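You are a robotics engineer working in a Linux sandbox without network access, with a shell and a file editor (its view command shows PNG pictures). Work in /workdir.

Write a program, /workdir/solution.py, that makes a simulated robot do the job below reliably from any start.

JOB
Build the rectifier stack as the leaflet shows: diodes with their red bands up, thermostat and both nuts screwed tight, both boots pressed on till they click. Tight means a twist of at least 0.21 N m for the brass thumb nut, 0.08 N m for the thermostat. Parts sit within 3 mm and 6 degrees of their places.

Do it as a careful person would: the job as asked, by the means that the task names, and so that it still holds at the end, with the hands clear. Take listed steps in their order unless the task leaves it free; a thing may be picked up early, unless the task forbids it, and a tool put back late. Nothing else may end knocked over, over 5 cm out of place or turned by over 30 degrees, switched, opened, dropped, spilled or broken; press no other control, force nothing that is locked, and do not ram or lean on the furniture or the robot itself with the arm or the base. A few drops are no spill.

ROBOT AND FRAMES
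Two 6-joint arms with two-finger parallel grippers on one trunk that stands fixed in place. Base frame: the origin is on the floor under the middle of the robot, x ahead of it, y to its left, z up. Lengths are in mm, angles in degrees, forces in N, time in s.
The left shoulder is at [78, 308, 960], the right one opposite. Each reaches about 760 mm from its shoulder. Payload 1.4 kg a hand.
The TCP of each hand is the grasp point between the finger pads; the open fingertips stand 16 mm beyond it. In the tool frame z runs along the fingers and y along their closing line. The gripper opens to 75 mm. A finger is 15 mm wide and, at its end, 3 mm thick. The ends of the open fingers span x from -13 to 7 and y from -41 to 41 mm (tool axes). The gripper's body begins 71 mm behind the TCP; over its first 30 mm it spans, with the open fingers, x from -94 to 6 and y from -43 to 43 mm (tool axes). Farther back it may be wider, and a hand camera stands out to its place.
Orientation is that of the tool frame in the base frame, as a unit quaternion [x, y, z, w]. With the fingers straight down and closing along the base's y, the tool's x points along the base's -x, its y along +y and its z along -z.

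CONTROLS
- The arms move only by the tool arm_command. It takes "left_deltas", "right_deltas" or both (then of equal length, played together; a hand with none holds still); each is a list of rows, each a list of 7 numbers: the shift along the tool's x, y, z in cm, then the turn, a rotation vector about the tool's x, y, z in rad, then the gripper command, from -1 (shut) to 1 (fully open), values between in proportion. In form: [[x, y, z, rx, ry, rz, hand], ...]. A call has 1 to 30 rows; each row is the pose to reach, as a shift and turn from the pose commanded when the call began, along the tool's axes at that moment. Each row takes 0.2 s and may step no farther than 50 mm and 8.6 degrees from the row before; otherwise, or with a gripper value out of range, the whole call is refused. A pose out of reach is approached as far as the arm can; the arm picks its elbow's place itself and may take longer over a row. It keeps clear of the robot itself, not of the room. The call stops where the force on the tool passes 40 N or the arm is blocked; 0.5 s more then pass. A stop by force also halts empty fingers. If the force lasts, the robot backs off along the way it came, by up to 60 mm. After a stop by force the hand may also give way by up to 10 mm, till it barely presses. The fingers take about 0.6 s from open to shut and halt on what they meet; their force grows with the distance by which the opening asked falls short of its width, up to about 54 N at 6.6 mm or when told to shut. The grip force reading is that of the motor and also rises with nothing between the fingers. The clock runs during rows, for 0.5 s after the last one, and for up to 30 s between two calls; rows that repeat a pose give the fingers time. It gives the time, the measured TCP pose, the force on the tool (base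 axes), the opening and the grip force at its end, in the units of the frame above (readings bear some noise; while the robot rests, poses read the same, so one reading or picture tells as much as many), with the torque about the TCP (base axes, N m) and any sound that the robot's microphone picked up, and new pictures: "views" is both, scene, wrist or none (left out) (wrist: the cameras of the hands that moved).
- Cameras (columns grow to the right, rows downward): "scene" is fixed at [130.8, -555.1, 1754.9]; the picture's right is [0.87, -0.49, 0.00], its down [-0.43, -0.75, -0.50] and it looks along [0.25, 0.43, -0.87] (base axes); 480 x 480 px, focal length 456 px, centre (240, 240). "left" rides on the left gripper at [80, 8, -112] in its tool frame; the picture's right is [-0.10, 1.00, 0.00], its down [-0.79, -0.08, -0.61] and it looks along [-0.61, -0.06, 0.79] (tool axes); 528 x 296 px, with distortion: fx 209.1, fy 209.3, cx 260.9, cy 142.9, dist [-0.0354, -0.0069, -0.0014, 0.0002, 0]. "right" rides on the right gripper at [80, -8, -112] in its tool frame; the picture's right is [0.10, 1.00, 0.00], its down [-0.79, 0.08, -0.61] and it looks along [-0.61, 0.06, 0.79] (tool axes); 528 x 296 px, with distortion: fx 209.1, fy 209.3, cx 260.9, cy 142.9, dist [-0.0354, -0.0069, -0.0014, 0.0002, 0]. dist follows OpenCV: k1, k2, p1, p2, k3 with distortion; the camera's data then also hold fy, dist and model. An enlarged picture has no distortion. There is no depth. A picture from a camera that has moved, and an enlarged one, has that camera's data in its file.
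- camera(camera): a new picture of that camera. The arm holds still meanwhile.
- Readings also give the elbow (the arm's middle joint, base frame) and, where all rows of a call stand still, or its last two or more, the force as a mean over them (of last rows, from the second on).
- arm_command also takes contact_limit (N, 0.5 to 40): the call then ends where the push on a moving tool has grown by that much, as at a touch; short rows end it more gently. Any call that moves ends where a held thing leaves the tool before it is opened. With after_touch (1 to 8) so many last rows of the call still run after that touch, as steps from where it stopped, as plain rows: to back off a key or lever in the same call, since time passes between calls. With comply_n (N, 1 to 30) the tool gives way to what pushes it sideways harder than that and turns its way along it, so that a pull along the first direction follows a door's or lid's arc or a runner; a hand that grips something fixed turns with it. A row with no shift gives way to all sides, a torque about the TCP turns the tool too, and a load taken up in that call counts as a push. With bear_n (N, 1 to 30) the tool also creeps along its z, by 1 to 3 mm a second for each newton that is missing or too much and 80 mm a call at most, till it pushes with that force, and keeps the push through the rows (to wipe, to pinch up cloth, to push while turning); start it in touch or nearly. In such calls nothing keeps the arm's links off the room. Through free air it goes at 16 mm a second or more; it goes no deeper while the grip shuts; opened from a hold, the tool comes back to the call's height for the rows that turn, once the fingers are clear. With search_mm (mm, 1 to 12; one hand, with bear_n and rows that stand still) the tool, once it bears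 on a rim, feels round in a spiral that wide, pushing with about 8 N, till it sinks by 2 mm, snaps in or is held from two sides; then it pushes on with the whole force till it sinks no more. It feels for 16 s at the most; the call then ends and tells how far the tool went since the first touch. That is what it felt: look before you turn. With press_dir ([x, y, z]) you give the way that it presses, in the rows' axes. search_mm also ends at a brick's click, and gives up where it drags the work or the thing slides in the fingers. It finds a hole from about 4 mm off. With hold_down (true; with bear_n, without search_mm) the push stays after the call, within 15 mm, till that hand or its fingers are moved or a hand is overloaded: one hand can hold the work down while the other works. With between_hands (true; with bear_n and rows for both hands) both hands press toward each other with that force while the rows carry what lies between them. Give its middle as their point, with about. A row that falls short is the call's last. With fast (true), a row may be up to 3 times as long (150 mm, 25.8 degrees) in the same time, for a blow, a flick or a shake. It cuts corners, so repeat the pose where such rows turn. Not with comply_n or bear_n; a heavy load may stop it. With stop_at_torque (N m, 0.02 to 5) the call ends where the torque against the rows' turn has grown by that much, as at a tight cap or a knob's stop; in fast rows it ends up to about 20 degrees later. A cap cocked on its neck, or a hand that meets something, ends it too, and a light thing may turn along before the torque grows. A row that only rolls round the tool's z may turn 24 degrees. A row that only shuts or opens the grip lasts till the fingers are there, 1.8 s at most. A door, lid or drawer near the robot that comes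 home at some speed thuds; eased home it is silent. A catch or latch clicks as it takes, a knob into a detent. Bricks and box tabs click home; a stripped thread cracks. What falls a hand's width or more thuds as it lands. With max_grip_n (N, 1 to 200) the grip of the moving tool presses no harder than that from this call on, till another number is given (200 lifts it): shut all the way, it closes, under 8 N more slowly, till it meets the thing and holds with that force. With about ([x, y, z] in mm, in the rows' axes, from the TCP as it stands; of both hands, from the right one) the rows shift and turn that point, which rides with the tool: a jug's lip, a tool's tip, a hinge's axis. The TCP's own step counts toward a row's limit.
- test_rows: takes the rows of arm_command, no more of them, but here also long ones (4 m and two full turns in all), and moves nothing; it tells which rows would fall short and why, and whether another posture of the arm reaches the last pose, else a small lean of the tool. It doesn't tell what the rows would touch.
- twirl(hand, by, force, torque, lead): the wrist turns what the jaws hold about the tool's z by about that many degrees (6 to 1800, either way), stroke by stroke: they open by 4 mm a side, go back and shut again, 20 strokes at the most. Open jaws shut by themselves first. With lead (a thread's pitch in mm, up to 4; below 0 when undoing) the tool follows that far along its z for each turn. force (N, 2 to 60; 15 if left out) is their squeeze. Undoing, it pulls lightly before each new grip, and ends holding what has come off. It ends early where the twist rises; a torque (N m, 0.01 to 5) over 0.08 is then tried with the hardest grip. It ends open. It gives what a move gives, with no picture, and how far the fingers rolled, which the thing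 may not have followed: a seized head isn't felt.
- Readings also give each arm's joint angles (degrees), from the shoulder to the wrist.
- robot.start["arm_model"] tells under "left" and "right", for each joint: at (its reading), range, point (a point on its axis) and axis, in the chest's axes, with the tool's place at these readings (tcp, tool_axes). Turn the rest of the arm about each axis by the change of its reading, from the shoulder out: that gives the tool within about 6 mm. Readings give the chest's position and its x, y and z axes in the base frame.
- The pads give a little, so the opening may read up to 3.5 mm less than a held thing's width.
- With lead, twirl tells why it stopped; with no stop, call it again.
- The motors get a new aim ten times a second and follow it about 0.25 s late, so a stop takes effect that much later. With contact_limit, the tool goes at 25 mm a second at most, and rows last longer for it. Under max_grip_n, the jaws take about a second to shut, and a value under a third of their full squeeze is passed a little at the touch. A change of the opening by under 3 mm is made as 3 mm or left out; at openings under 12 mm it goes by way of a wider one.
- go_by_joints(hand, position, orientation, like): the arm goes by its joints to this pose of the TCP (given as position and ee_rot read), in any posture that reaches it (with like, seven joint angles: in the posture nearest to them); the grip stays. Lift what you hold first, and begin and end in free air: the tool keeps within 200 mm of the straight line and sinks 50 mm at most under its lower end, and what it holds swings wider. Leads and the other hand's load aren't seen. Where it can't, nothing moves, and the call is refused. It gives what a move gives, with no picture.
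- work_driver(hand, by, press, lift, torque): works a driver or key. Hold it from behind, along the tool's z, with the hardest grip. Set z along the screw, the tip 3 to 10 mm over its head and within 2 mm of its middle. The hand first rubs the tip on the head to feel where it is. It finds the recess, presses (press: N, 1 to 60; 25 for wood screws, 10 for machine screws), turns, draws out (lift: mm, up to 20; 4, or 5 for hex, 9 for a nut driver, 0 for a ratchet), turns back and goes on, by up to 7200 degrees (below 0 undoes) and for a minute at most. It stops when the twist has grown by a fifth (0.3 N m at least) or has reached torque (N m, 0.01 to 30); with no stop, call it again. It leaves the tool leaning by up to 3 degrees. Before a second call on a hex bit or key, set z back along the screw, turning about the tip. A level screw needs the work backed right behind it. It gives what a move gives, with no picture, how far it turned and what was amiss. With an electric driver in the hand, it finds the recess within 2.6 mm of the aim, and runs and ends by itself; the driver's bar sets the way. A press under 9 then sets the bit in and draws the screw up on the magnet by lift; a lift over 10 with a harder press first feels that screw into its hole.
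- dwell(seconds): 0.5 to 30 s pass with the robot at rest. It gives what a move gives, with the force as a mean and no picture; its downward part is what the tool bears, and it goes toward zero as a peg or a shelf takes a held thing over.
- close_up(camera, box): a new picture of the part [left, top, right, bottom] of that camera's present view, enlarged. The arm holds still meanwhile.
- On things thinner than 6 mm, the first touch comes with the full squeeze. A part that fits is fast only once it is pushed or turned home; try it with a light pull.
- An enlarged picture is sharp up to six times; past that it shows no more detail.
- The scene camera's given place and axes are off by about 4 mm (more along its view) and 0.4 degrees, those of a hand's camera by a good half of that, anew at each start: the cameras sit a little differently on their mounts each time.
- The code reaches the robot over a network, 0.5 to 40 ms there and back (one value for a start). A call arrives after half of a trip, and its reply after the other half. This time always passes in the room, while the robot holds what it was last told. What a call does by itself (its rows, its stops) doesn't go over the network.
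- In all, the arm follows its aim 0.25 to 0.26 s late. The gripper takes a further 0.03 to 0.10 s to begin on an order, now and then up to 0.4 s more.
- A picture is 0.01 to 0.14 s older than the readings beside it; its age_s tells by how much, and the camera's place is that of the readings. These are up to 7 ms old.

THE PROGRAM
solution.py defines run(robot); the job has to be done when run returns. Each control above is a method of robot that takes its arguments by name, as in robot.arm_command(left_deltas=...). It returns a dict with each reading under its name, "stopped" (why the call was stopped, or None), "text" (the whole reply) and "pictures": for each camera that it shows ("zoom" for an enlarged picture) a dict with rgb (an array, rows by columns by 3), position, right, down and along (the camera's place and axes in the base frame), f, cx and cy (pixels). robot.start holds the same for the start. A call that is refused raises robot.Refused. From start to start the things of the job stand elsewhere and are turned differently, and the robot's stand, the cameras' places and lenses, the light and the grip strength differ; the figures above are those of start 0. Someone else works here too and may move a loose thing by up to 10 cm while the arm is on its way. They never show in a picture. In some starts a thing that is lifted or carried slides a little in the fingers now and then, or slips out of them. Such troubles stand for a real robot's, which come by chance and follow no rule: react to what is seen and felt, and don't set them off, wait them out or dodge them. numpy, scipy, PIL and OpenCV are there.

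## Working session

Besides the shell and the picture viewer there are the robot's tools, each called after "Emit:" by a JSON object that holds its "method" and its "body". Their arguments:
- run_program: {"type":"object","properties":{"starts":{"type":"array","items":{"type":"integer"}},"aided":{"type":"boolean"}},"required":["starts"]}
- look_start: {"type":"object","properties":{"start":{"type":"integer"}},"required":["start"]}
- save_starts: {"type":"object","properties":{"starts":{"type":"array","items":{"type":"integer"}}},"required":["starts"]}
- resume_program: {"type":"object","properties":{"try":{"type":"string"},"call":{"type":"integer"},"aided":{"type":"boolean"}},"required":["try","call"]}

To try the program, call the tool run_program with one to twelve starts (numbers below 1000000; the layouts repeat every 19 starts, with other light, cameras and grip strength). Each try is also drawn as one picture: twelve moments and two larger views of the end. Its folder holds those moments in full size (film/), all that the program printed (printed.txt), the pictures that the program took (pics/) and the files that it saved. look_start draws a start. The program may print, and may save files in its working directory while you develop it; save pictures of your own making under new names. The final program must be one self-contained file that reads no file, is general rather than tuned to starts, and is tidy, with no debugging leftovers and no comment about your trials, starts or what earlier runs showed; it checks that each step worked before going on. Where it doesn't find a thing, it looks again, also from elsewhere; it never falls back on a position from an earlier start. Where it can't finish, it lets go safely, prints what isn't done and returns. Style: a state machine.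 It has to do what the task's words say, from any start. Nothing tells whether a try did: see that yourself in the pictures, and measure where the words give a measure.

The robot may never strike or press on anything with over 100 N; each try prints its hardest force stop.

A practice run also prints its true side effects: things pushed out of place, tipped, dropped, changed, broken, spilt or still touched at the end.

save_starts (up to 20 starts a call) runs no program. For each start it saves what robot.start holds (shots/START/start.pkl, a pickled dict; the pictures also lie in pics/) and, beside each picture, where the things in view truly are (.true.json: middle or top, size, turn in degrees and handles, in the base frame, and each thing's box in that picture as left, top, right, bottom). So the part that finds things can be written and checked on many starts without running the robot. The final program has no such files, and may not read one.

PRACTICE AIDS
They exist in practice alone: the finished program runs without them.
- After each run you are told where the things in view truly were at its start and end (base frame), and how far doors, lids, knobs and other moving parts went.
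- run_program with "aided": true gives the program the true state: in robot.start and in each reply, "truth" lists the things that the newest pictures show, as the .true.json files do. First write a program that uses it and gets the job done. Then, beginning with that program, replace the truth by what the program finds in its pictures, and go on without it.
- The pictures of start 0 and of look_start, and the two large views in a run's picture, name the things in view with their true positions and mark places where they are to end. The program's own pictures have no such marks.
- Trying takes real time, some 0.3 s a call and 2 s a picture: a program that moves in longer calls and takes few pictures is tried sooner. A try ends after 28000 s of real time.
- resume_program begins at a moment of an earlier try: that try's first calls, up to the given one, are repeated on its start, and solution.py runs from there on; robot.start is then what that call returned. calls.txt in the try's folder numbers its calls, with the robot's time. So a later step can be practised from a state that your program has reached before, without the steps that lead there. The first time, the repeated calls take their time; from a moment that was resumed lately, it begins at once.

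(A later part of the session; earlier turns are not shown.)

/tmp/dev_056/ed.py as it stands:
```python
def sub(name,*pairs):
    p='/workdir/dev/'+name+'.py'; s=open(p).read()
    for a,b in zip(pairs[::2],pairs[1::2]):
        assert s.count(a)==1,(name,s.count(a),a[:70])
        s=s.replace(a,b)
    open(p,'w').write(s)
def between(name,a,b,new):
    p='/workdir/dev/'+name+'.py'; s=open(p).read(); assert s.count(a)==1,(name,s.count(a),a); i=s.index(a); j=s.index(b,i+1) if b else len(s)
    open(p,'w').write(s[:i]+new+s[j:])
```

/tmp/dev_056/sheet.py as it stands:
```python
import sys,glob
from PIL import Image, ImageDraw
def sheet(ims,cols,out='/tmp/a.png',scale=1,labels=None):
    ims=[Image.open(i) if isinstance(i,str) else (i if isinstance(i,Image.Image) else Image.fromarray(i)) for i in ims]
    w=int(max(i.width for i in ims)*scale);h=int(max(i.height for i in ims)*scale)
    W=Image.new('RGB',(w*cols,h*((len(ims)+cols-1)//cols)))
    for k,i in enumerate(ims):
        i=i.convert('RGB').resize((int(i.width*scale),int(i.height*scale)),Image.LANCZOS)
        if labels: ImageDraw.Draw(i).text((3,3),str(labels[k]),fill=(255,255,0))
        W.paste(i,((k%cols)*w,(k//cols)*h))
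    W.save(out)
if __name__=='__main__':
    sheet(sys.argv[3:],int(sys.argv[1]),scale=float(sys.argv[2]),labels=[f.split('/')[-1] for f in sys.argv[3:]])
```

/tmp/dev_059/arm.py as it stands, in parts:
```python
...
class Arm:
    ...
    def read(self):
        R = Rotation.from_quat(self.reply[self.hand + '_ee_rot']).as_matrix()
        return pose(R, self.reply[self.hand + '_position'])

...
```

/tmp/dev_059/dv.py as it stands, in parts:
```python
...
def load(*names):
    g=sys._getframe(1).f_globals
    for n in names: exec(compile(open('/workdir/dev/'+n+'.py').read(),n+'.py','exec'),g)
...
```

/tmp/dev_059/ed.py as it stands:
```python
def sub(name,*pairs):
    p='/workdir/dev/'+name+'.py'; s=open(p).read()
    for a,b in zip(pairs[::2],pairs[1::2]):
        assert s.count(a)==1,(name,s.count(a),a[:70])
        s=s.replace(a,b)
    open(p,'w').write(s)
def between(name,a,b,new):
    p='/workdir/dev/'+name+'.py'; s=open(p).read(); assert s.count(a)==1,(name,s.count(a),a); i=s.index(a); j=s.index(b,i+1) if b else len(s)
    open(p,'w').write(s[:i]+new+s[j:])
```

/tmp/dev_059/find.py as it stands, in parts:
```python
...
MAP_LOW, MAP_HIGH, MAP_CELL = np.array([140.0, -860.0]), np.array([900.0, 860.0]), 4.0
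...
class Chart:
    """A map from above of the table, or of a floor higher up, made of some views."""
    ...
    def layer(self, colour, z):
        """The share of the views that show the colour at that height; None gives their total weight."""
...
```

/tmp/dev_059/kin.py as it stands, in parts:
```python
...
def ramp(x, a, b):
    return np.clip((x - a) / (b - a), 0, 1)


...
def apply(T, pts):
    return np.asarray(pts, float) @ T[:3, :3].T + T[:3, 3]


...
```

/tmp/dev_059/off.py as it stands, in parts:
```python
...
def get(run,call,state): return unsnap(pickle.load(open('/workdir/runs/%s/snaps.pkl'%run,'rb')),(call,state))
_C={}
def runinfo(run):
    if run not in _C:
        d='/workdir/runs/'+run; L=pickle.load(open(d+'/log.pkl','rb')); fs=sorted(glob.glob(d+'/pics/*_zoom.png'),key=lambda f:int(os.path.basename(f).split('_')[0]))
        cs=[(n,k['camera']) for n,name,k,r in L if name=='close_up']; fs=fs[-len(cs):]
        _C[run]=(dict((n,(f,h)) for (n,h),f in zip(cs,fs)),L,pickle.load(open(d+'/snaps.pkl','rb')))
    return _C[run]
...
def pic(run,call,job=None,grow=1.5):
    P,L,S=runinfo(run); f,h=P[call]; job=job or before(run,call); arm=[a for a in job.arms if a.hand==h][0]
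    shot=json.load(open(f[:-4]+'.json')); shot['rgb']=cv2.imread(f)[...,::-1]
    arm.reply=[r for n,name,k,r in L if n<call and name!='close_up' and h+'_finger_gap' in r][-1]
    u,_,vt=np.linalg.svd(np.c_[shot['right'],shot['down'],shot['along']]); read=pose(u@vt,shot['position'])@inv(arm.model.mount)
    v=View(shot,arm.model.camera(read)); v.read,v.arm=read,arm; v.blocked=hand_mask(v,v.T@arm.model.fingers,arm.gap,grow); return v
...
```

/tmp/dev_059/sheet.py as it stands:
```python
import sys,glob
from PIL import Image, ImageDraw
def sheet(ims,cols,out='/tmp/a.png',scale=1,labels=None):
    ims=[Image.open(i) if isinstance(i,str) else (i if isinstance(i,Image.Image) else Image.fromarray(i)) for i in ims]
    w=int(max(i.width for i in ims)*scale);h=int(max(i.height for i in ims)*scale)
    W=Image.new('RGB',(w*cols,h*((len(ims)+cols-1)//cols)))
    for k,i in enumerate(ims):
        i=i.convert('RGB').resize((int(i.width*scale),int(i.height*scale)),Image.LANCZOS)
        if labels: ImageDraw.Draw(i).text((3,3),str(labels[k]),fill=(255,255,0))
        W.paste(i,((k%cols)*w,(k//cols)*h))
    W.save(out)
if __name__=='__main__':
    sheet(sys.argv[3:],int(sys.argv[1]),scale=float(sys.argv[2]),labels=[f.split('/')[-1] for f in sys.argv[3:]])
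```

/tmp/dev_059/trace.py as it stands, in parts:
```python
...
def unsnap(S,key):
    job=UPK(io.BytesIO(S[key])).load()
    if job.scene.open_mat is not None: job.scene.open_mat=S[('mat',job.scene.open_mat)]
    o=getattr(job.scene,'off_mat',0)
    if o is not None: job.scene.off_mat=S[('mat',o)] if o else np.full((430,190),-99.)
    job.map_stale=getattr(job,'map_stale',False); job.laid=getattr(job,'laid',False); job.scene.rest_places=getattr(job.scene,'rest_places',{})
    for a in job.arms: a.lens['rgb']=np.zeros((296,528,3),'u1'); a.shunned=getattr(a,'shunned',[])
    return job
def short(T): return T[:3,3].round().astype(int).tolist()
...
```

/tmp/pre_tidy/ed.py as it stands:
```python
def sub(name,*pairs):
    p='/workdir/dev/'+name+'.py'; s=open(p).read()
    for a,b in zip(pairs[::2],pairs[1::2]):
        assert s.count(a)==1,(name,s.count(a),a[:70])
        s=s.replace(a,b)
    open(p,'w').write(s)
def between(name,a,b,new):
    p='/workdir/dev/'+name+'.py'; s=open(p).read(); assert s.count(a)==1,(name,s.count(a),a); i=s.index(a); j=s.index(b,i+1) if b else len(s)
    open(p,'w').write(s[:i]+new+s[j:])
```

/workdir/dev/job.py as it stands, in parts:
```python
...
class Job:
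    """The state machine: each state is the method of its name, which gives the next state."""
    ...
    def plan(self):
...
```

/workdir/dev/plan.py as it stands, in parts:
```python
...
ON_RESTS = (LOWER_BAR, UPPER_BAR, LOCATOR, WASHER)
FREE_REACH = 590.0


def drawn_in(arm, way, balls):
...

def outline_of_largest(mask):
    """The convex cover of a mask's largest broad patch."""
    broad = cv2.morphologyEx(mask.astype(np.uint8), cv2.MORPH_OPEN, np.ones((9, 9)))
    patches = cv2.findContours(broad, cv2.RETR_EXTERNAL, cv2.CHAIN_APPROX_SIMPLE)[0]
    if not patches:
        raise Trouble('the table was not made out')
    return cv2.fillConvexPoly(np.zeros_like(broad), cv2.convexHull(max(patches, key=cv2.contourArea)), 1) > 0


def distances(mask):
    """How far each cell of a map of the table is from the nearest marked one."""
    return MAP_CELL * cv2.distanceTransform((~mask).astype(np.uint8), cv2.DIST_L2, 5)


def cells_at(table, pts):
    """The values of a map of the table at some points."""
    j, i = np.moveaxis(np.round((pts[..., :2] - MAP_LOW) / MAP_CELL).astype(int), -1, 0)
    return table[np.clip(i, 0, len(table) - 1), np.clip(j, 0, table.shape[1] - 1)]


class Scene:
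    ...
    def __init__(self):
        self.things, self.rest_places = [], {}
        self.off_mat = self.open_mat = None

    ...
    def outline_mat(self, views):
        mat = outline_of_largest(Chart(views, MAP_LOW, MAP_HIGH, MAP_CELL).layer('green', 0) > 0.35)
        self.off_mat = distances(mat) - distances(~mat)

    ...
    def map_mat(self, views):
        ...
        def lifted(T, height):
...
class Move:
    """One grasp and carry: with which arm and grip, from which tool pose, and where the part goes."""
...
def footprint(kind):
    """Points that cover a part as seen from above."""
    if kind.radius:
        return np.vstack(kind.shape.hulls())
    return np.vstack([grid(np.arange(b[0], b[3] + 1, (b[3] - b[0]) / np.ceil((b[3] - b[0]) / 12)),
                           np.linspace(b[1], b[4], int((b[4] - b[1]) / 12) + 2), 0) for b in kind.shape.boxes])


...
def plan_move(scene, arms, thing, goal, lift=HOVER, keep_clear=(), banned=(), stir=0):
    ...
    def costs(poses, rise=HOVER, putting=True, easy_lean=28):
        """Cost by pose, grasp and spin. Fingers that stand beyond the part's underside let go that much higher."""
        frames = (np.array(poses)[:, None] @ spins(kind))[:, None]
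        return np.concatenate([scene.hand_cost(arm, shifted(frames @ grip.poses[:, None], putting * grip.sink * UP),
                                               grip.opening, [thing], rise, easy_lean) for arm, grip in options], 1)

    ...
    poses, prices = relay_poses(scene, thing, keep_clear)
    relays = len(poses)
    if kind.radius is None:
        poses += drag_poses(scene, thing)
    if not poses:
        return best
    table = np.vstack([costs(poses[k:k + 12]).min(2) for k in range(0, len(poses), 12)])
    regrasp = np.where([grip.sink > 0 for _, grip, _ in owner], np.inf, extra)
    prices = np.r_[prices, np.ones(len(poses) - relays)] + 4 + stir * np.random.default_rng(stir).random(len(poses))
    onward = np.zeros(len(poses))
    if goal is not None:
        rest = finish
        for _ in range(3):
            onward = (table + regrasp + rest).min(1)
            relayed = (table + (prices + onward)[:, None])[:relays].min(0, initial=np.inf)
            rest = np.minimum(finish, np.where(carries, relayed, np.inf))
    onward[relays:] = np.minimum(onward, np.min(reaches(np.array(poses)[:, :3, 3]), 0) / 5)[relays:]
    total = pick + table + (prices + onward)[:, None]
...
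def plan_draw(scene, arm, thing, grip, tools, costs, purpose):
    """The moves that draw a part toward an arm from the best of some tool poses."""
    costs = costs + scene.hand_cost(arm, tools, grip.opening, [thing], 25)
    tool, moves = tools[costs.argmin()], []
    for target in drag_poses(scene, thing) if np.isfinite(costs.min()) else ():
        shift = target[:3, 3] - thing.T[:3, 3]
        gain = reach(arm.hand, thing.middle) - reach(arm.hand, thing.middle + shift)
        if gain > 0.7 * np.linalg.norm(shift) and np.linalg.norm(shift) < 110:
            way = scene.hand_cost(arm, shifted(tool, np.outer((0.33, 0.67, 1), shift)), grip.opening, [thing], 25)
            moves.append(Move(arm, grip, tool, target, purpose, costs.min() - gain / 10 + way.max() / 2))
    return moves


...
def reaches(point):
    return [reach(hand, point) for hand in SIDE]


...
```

View /tmp/map.png

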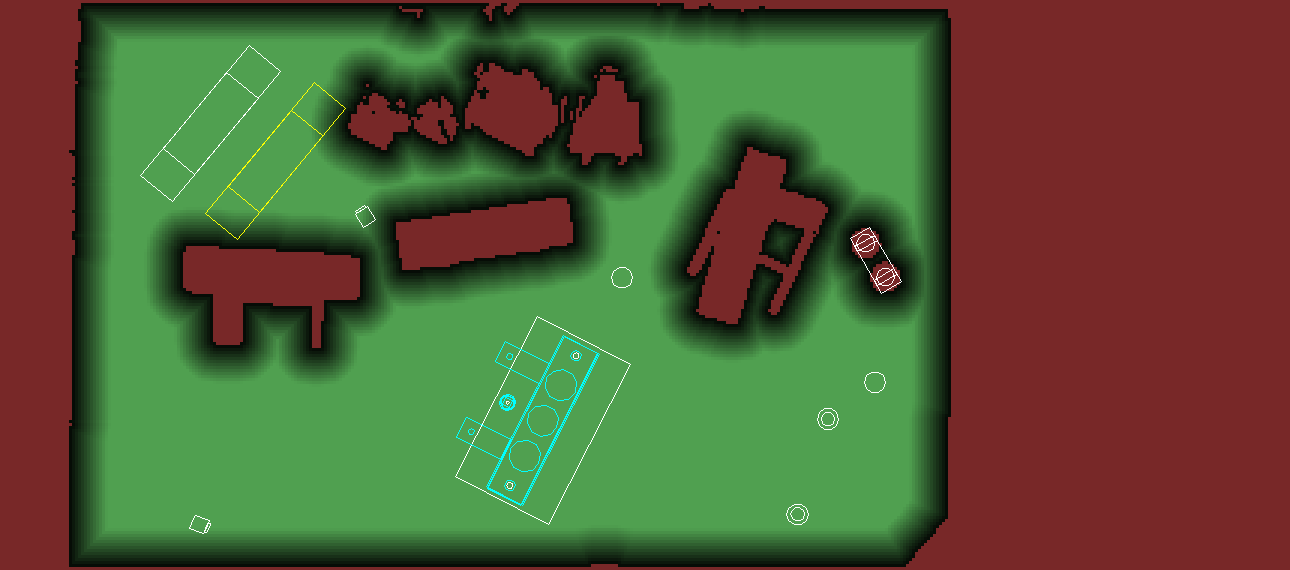

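View /tmp/a.png

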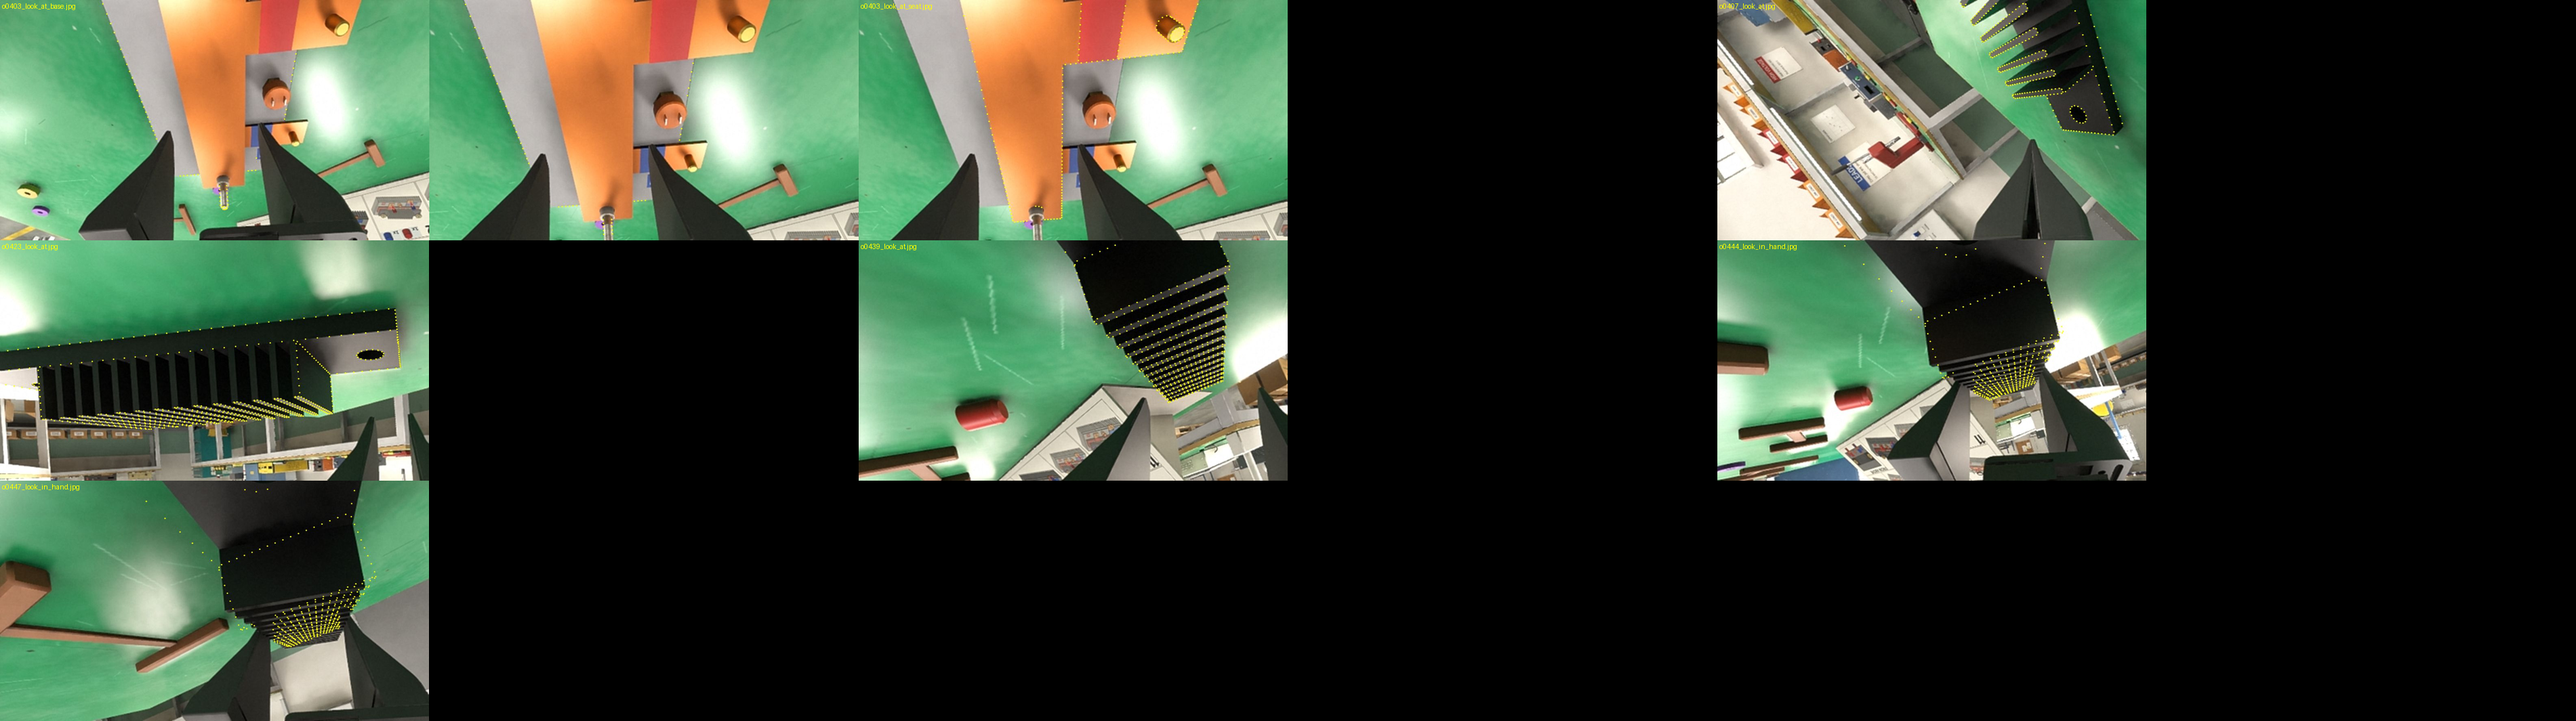

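```bash
cd /workdir/dev; grep -n "class Chart" -A48 find.py; grep -n "'mat'\|'green'" *.py | grep -v "^t_\|^x" | head; cat /tmp/b4.py; cat /tmp/m.py
```

```text
42:class Chart:
43-    """A map from above of the table, or of a floor higher up, made of some views."""
44-
45-    def __init__(self, views, low, high, cell, others=(), floor=TABLE_Z):
46-        self.views, self.low, self.cell, self.floor = views, np.asarray(low, float), cell, floor
47-        self.size = tuple(int(n) for n in np.ceil((np.asarray(high) - self.low) / cell))
48-        self.layers = {}
49-        coarse = (self.size[0] // 3 + 1, self.size[1] // 3 + 1)
50-        xs, ys = ((np.arange(n) + 0.5) * full / n * cell for n, full in zip(coarse, self.size))
51-        pts = np.stack([*np.meshgrid(xs + low[0], ys + low[1]), np.full(coarse[::-1], floor + 12)], -1).reshape(-1, 3)
52-        self.weights = []
53-        for view in views:
54-            ray = pts - view.eye
55-            distance = np.linalg.norm(ray, axis=1)
56-            weight = np.maximum(-ray[:, 2] / distance, 0) ** 3 * (min(view.f, 400) / distance) ** 2
57-            for shape, T in others:
58-                weight[shape.hides(apply(inv(T), view.eye), apply(inv(T), pts), 3.0)] = 0
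59-            self.weights.append(cv2.resize(weight.reshape(coarse[::-1]).astype(np.float32), self.size))
60-
61-    def warp(self, view, image, z):
62-        K = np.array([[view.f, 0, view.centre[0]], [0, view.f, view.centre[1]], [0, 0, 1]])
63-        H = K @ view.T[:3, :3].T @ np.c_[(self.cell, 0, 0), (0, self.cell, 0), np.r_[self.low, self.floor + z] - view.eye]
64-        front = H[2, 0] * np.arange(self.size[0]) + H[2, 1] * np.arange(self.size[1])[:, None] + H[2, 2] > 30
65-        return cv2.warpPerspective(image, H, self.size, flags=cv2.INTER_LINEAR | cv2.WARP_INVERSE_MAP) * front
66-
67-    def layer(self, colour, z):
68-        """The share of the views that show the colour at that height; None gives their total weight."""
69-        key = (colour, 4 * round(z / 4))
70-        if key not in self.layers:
71-            total = np.zeros(self.size[::-1], np.float32)
72-            for view, weight in zip(self.views, self.weights):
73-                clear = (~view.blocked).astype(np.float32)
74-                total += weight * self.warp(view, clear * colour_map(view, colour) if colour else clear, key[1])
75-            self.layers[key] = total if colour is None else total / (self.layer(None, z) + 1e-3)
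76-        return self.layers[key]
77-
78-    def share(self, colour, marks):
79-        """For each cell, the mean of the colour over the marks laid out from that cell."""
80-        pad = int(np.abs(marks[:, :2]).max() / self.cell) + 2
81-        total, padded = 0, {}
82-        for x, y, z in marks:
83-            if z not in padded:
84-                padded[z] = np.pad(self.layer(colour, z), pad)
85-            i, j = pad + round(y / self.cell), pad + round(x / self.cell)
86-            total = total + padded[z][i:i + self.size[1], j:j + self.size[0]]
87-        return total / len(marks)
88-
89-    def candidates(self, look, count):
90-        """Where on the table the look matches best: (score, pose of the look's frame)."""
find.py:22:            'green': lambda: hue(140, 25, 20) * ramp(s, 0.1, 0.25),
find.py:33:            'mat': lambda: np.maximum(colour_map(view, 'green'), ramp(v, 0.62, 0.72) * ramp(s, 0.3, 0.2)),
find.py:35:            'bed': lambda: np.maximum(colour_map(view, 'green'), colour_map(view, 'wood')),
leans.py:6:    S=pickle.load(open(d+'/snaps.pkl','rb')); ks=[k for k in S if k[0]!='mat']
mkscene.py:7:    sc.map_mat([v for v in V if v.tag in('near','far')]); S[s]['mat']=sc.open_mat
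off.py:15:    S=runinfo(run)[2]; ks=[k for k in S if k[0]!='mat' and k[0]<call]; return unsnap(S,ks[-1])
parts.py:105:    def __init__(self, marks, halo, rest=None, turns=1, tilt=1.0, lift=1.5, ground='green'):
plan.py:195:        mat = outline_of_largest(Chart(views, MAP_LOW, MAP_HIGH, MAP_CELL).layer('green', 0) > 0.35)
plan.py:215:        taken = seen & (chart.layer('mat', 8) < 0.3) | (self.off_mat > 0)
rl.py:12:    sc=Scene(); sc.things=[Thing(K[n],T) for n,T in S[s]['things']]; sc.open_mat=S[s]['mat']
exec(open('/workdir/dev/off.py').read())
import time
for d in sorted(sum((glob.glob('/workdir/runs/'+g) for g in sys.argv[1:]),[])):
    if d.endswith('.link') or not os.path.exists(d+'/log.pkl'): continue
    run=os.path.basename(d); P,L,S=runinfo(run)
    k=[k for k in S if k[1]=='SURVEY'][0]
    job=get(run,*k); after=unsnap(S,[q for q in S if q[1]=='SITE_BASE'][0])
    R={m:r for m,name,kk,r in L}
    V=[pic(run,n,job,4) for n in sorted(P) if n<k[0] and R[n-1].get(P[n][1]+'_finger_gap',0)<10]
    job.views=V; job.sweeps=1; t=time.time(); job.survey()
    out=[]
    for th in job.scene.loose:
        o=min(after.scene.of(th.kind),key=lambda o:apart(o.T,th.T)[0],default=None)
        new=o is None or np.linalg.norm(o.middle-th.middle)>6
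        if new or th.kind is WASHER or th.quality<0.52: out.append('%s%s %.2f(%s)'%(th.kind.name,short(th.T),th.quality,'NEW' if new else '%.2f'%o.quality))
    print(run[4:],'; '.join(out),'MISSING',[k.name for k in LOOSE_KINDS if len(job.scene.of(k))<k.count],'%.0fs'%(time.time()-t),flush=True)
    _C.clear()
exec(open('/workdir/dev/off.py').read())
def draw(job,extra=(),k=5):
    sc=job.scene; m=np.clip(sc.open_mat*3,0,160).astype('u1'); im=cv2.resize(np.dstack([m//2,m,m//2]),None,fx=k,fy=k,interpolation=cv2.INTER_NEAREST); im[cv2.resize((sc.open_mat==0).astype('u1'),None,fx=k,fy=k,interpolation=cv2.INTER_NEAREST)>0]=(40,40,120)
    P=lambda p:(((np.asarray(p)[...,:2]-MAP_LOW)/MAP_CELL+.5)*k).astype(np.int32)
    for t in sc.things:
        for h in t.kind.shape.hulls(): cv2.polylines(im,[cv2.convexHull(P(apply(t.T,h)))],True,(255,255,0) if t.built else (255,255,255),1)
    for kind,T in extra:
        for h in kind.shape.hulls(): cv2.polylines(im,[cv2.convexHull(P(apply(T,h)))],True,(0,255,255),1)
    return np.ascontiguousarray(im.transpose(1,0,2)[::-1,::-1])
if __name__=='__main__':
    run=sys.argv[1]; S=runinfo(run)[2]; ims=[]
    for c in sys.argv[2:]:
        job=before(run,int(c)+1); ex=[(job.part.kind,job.move.target)] if job.part and job.move and job.move.target is not None else []
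        ims.append(draw(job,ex,3))
    cv2.imwrite('/tmp/a.png',np.vstack(ims))
```

```bash
cd /workdir/dev; cat > /tmp/lay.py <<'E'
exec(open('/workdir/dev/off.py').read())
ims=[]
for run in sys.argv[1:]:
    P,L,S=runinfo(run)
    k=[k for k in S if k[1]=='SURVEY'][0]
    job=get(run,*k); after=unsnap(S,[q for q in S if q[1]=='SITE_BASE'][0])
    R={m:r for m,name,kk,r in L}
    V=[pic(run,n,job,4) for n in sorted(P) if n<k[0] and R[n-1].get(P[n][1]+'_finger_gap',0)<10]
    pickle.dump(None,open('/tmp/none','wb'))
    ch=Chart(V,MAP_LOW,MAP_HIGH,MAP_CELL)
    g=ch.layer('green',8); m=ch.layer('mat',8); tot=ch.layer(None,8)
    im=np.hstack([np.ascontiguousarray(np.clip(a*255,0,255).astype('u1').T[::-1,::-1]) for a in (m,g,(g<0.12)*1.0*(tot>0.004)+0.3*(tot<=0.004))])
    ims.append(im); _C.clear()
cv2.imwrite('/tmp/a.png',cv2.resize(np.vstack(ims),None,fx=1.5,fy=1.5))
E
python3 /tmp/lay.py 057_start308 057_start300 059_start317 059_start313 057_start305; grep -n "MAP_LOW\s*,\s*MAP_HIGH.*=\|^MAP_" *.py | head -3
```

```text
find.py:5:MAP_LOW, MAP_HIGH, MAP_CELL = np.array([140.0, -860.0]), np.array([900.0, 860.0]), 4.0
```

View /tmp/a.png

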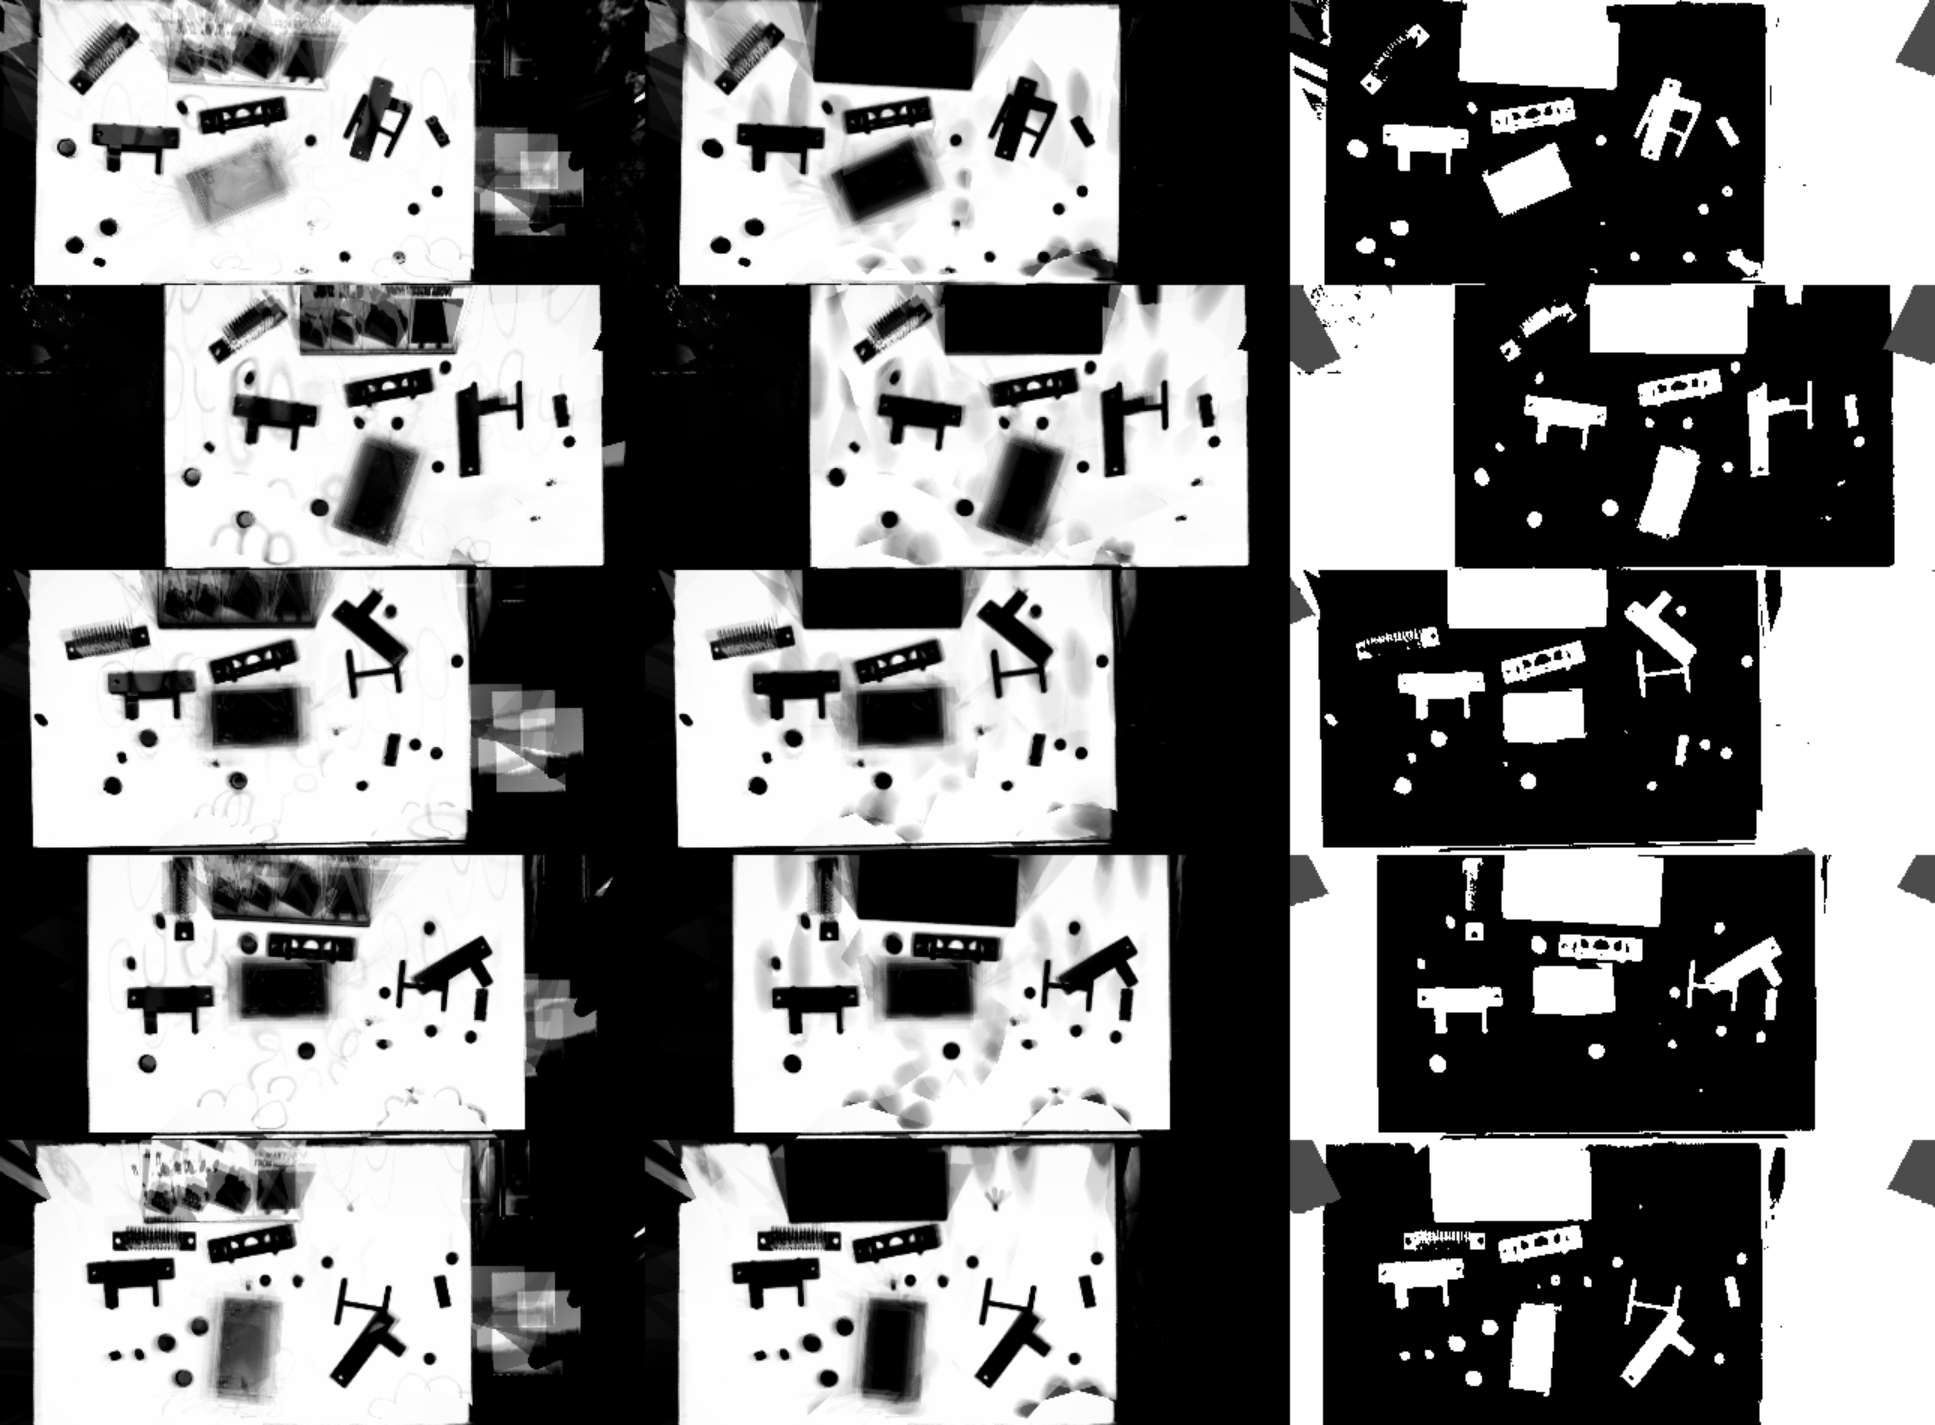

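```bash
cd /workdir/dev; cat > /tmp/e.py <<'E'
exec(open('/workdir/dev/ed.py').read())
sub('plan',"self.off_mat = self.open_mat = None","self.off_mat = self.off_leaflet = self.open_mat = None")
sub('plan',"""        mat = outline_of_largest(Chart(views, MAP_LOW, MAP_HIGH, MAP_CELL).layer('green', 0) > 0.35)
        self.off_mat = distances(mat) - distances(~mat)
""",'''        """Map the mat's edge and the leaflet, which is the one broad thing that hides the mat from every side."""
        green = Chart(views, MAP_LOW, MAP_HIGH, MAP_CELL).layer('green', 0)
        mat = outline_of_largest(green > 0.35)
        self.off_mat = distances(mat) - distances(~mat)
        self.off_leaflet = distances(opened(mat & (green < 0.15), LEAFLET_CORE) > 0)

    def hemmed_in(self, kind, T):
        """What speaks against a part lying at a pose from which it might catch the leaflet when lifted."""
        return 8 * ramp(cells_at(self.off_leaflet, apply(T, footprint(kind))).min(), 45, 10)
''')
sub('plan',"(chart.layer('mat', 8) < 0.3) | (self.off_mat > 0)","(chart.layer('mat', 8) < 0.3) | (self.off_mat > 0) | (self.off_leaflet == 0)")
sub('plan','''def outline_of_largest(mask):
    """The convex cover of a mask's largest broad patch."""
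    broad = cv2.morphologyEx(mask.astype(np.uint8), cv2.MORPH_OPEN, np.ones((9, 9)))
''','''def opened(mask, cells):
    """The patches of a mask into which a box of so many cells fits."""
    return cv2.morphologyEx(mask.astype(np.uint8), cv2.MORPH_OPEN, np.ones(cells))


def outline_of_largest(mask):
    """The convex cover of a mask's largest broad patch."""
    broad = opened(mask, (9, 9))
''')
sub('plan',"FREE_REACH = 590.0\n","FREE_REACH = 590.0\nLEAFLET_CORE = (71, 15)\n")
sub('plan',"""    prices = np.r_[prices, np.ones(len(poses) - relays)] + 4 + stir * np.random.default_rng(stir).random(len(poses))
""","""    prices = np.r_[prices, np.ones(len(poses) - relays)] + [scene.hemmed_in(kind, T) for T in poses]
    prices += 4 + stir * np.random.default_rng(stir).random(len(poses))
""")
sub('plan',"""            moves.append(Move(arm, grip, tool, target, purpose, costs.min() - gain / 10 + way.max() / 2))
""","""            cost = costs.min() - gain / 10 + (way.max() + scene.hemmed_in(thing.kind, target)) / 2
            moves.append(Move(arm, grip, tool, target, purpose, cost))
""")
E
python3 /tmp/e.py; grep -n "mat" trace.py | head -20
cat > /tmp/lay.py <<'E'
exec(open('/workdir/dev/off.py').read())
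ims=[]
for d in sorted(sum((glob.glob('/workdir/runs/'+g) for g in sys.argv[1:]),[])):
    if d.endswith('.link') or not os.path.exists(d+'/log.pkl'): continue
    run=os.path.basename(d)
    P,L,S=runinfo(run)
    k=[k for k in S if k[1]=='SURVEY'][0]
    job=get(run,*k); job.scene=unsnap(S,[q for q in S if q[1]=='SITE_BASE'][0]).scene
    R={m:r for m,name,kk,r in L}
    V=[pic(run,n,job,4) for n in sorted(P) if n<k[0] and R[n-1].get(P[n][1]+'_finger_gap',0)<10]
    old=job.scene.open_mat
    job.scene.outline_mat(V); job.scene.map_mat(V)
    pickle.dump((job.scene.off_leaflet,job.scene.open_mat),open('/tmp/leaf_%s.pkl'%run,'wb'))
    im=np.dstack([(job.scene.off_leaflet==0)*255,(old==0)*150,(job.scene.open_mat==0)*150]).astype('u1').transpose(1,0,2)[::-1,::-1]
    ims.append(np.pad(im,((3,3),(3,3),(0,0)))); _C.clear()
while len(ims)%4: ims.append(ims[0]*0)
cv2.imwrite('/tmp/a.png',np.vstack([np.hstack(ims[i:i+4]) for i in range(0,len(ims),4)]))
E
time python3 /tmp/lay.py '057*' '059*'
```

```text
31:    b=io.BytesIO(); v,job.views=job.views,[]; m=job.scene.open_mat
32:    if m is not None: job.scene.open_mat=SNAPS.setdefault(('mat',id(m)),m) is m and id(m)
33:    o=job.scene.off_mat
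34:    if o is not None: job.scene.off_mat=SNAPS.setdefault(('mat',id(o)),o) is o and id(o)
37:    PK(b).dump(job); job.views=v; job.scene.open_mat=m; job.scene.off_mat=o
42:    if job.scene.open_mat is not None: job.scene.open_mat=S[('mat',job.scene.open_mat)]
43:    o=getattr(job.scene,'off_mat',0)
44:    if o is not None: job.scene.off_mat=S[('mat',o)] if o else np.full((430,190),-99.)
115:    except Exception: TR(traceback.format_exc()); print(traceback.format_exc()[-600:])
real	0m18.298s
user	0m17.796s
sys	0m0.843s
```

View /tmp/a.png

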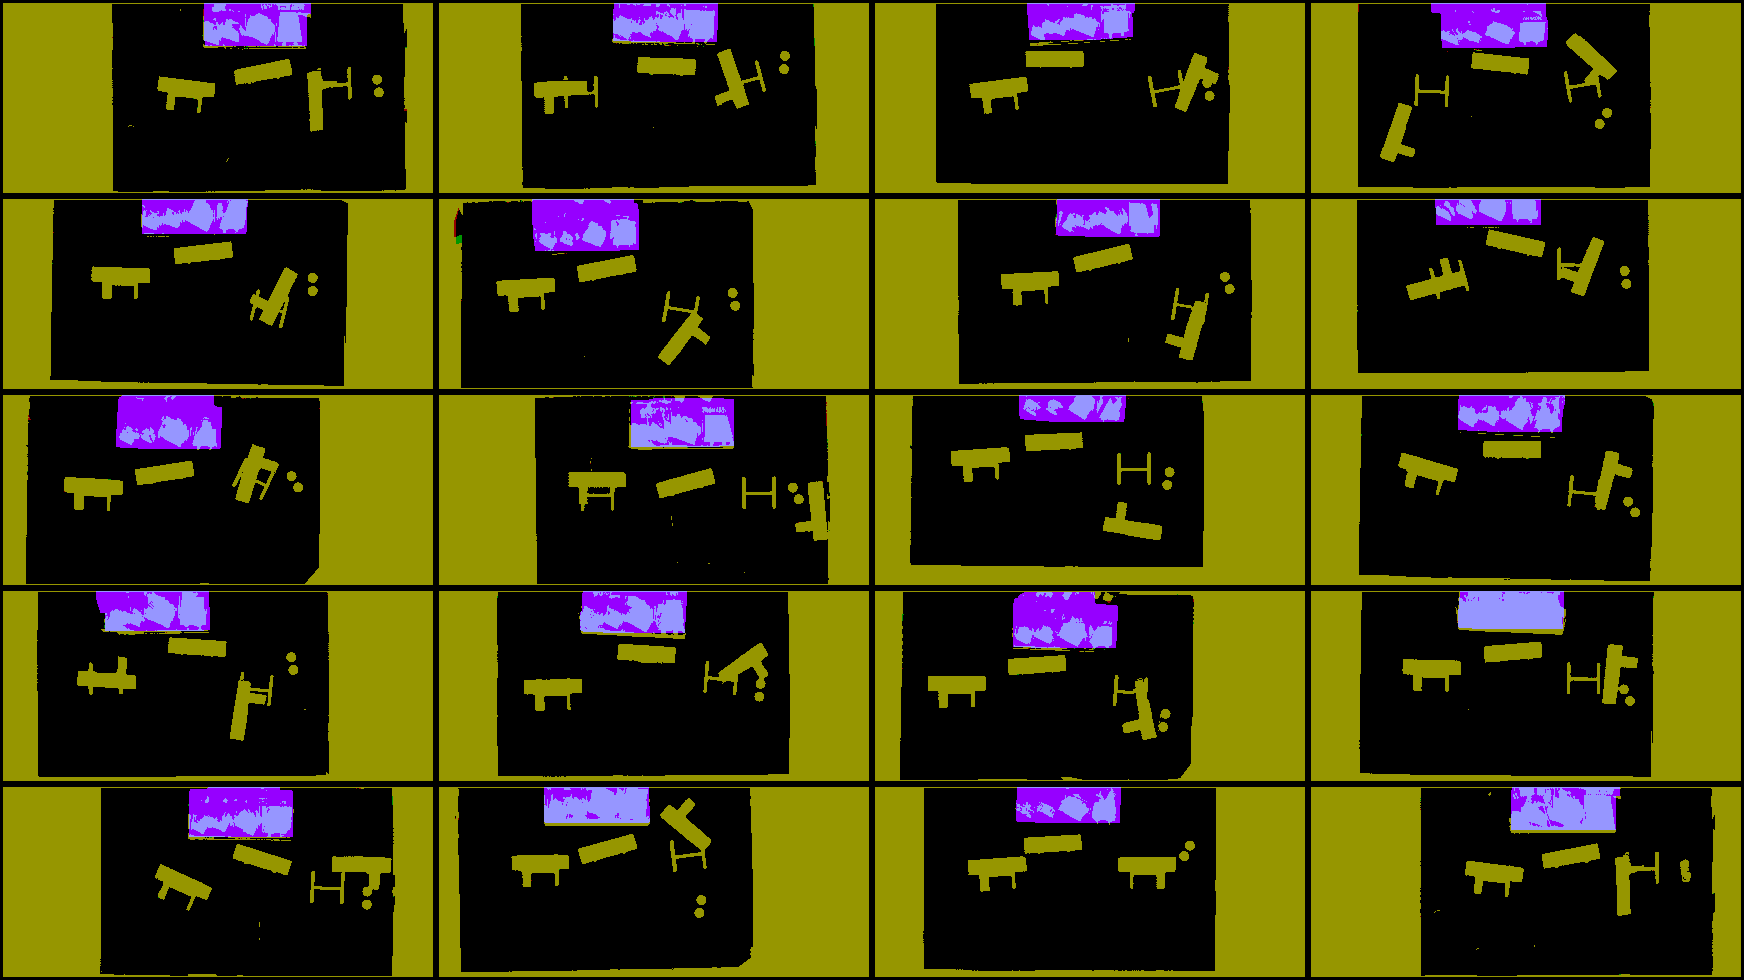

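```bash
cd /workdir/dev; sed -n 26,50p trace.py
```

```text
class PK(pickle.Pickler):
    def persistent_id(s,o): return 'ROBOT' if isinstance(o,Logged) else NAMED.get(id(o))
class UPK(pickle.Unpickler):
    def persistent_load(s,n): return eval(n,G)
def snap(job):
    b=io.BytesIO(); v,job.views=job.views,[]; m=job.scene.open_mat
    if m is not None: job.scene.open_mat=SNAPS.setdefault(('mat',id(m)),m) is m and id(m)
    o=job.scene.off_mat
    if o is not None: job.scene.off_mat=SNAPS.setdefault(('mat',id(o)),o) is o and id(o)
    keep=[(a,a.reply,a.lens) for a in job.arms]
    for a in job.arms: a.reply={k:x for k,x in a.reply.items() if k!='pictures'}; a.lens=dict(a.lens,rgb=None)
    PK(b).dump(job); job.views=v; job.scene.open_mat=m; job.scene.off_mat=o
    for a,r,l in keep: a.reply,a.lens=r,l
    return b.getvalue()
def unsnap(S,key):
    job=UPK(io.BytesIO(S[key])).load()
    if job.scene.open_mat is not None: job.scene.open_mat=S[('mat',job.scene.open_mat)]
    o=getattr(job.scene,'off_mat',0)
    if o is not None: job.scene.off_mat=S[('mat',o)] if o else np.full((430,190),-99.)
    job.map_stale=getattr(job,'map_stale',False); job.laid=getattr(job,'laid',False); job.scene.rest_places=getattr(job.scene,'rest_places',{})
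    for a in job.arms: a.lens['rgb']=np.zeros((296,528,3),'u1'); a.shunned=getattr(a,'shunned',[])
    return job
def short(T): return T[:3,3].round().astype(int).tolist()
def lean_of(T): return int(np.degrees(np.arccos(-np.clip(T[2,2],-1,1)))*np.sign(-T[2,0]))
_step=Job.step
```

```bash
cd /workdir/dev; cat > /tmp/e.py <<'E'
exec(open('/workdir/dev/ed.py').read())
sub('trace',"    keep=[(a,a.reply,a.lens)","    f=job.scene.off_leaflet\n    if f is not None: job.scene.off_leaflet=SNAPS.setdefault(('mat',id(f)),f) is f and id(f)\n    keep=[(a,a.reply,a.lens)")
sub('trace',"job.scene.off_mat=o\n","job.scene.off_mat=o; job.scene.off_leaflet=f\n")
sub('trace',"    job.map_stale=getattr","    f=getattr(job.scene,'off_leaflet',0)\n    if f is not None: job.scene.off_leaflet=S[('mat',f)] if f else np.full((430,190),999.)\n    job.map_stale=getattr")
E
python3 /tmp/e.py
cat > /tmp/pl.py <<'E'
exec(open('/workdir/dev/off.py').read())
import time
for d in sorted(sum((glob.glob('/workdir/runs/'+g) for g in sys.argv[1:]),[])):
    if d.endswith('.link') or not os.path.exists(d+'/log.pkl'): continue
    run=os.path.basename(d); P,L,S=runinfo(run)
    leaf,_=pickle.load(open('/tmp/leaf_%s.pkl'%run,'rb'))
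    ks=[k for k in S if k[0]!='mat']
    for k,nx in zip(ks,ks[1:]):
        if k[1]!='PLAN': continue
        job=unsnap(S,k)
        if job.part.kind.radius and min(reaches(job.part.middle))<600: continue
        old=unsnap(S,nx).move
        if old is None or old.purpose=='build': continue
        job.scene.off_leaflet=leaf; job.scene.open_mat=np.minimum(job.scene.open_mat,leaf)
        D=lambda T:cells_at(leaf,apply(T,footprint(job.part.kind))).min()
        if D(old.target)>60 and D(job.part.T)>60: continue
        st=Job.plan(job); m=job.move
        print(run[9:],k[0],job.part.kind.name,short(job.part.T),'d%.0f'%D(job.part.T),'| old',old.purpose,short(old.target),'d%.0f c%.0f'%(D(old.target),old.cost),'| new',st.name,m.purpose,short(m.target),'d%.0f c%.0f'%(D(m.target),m.cost),flush=True)
    _C.clear()
E
(python3 /tmp/pl.py '057*' > /tmp/p1.txt 2>&1 & python3 /tmp/pl.py '059*' > /tmp/p2.txt 2>&1; wait); cat /tmp/p1.txt /tmp/p2.txt | cut -c1-170
```

```text
300 267 locator [618, -180, 743] d60 | old relay [330, -560, 730] d332 c11 | new INSPECT relay [330, -560, 730] d332 c11
300 493 upper heat sink [767, 197, 731] d36 | old drag [663, 257, 731] d105 c17 | new INSPECT drag [663, 257, 731] d105 c17
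300 497 upper heat sink [777, 199, 731] d36 | old drag [673, 259, 731] d103 c19 | new INSPECT drag [673, 259, 731] d103 c19
300 567 collar [681, -331, 730] d32 | old relay [310, -560, 730] d443 c6 | new INSPECT relay [310, -560, 730] d443 c6
Traceback (most recent call last):
  File "/tmp/pl.py", line 16, in <module>
    if D(old.target)>60 and D(job.part.T)>60: continue
       ~^^^^^^^^^^^^
  File "/tmp/pl.py", line 15, in <lambda>
    D=lambda T:cells_at(leaf,apply(T,footprint(job.part.kind))).min()
                             ~~~~~^^^^^^^^^^^^^^^^^^^^^^^^^^^^
  File "sol", line 71, in apply
TypeError: 'NoneType' object is not subscriptable
310 391 locator [710, 141, 742] d48 | old relay [480, 190, 730] d284 c14 | new INSPECT relay [480, 190, 730] d284 c14
310 544 upper heat sink [739, 438, 731] d60 | old drag [635, 378, 731] d137 c19 | new INSPECT drag [635, 378, 731] d137 c19
Traceback (most recent call last):
  File "/tmp/pl.py", line 16, in <module>
    if D(old.target)>60 and D(job.part.T)>60: continue
       ~^^^^^^^^^^^^
  File "/tmp/pl.py", line 15, in <lambda>
    D=lambda T:cells_at(leaf,apply(T,footprint(job.part.kind))).min()
                             ~~~~~^^^^^^^^^^^^^^^^^^^^^^^^^^^^
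  File "sol", line 71, in apply
TypeError: 'NoneType' object is not subscriptable
```

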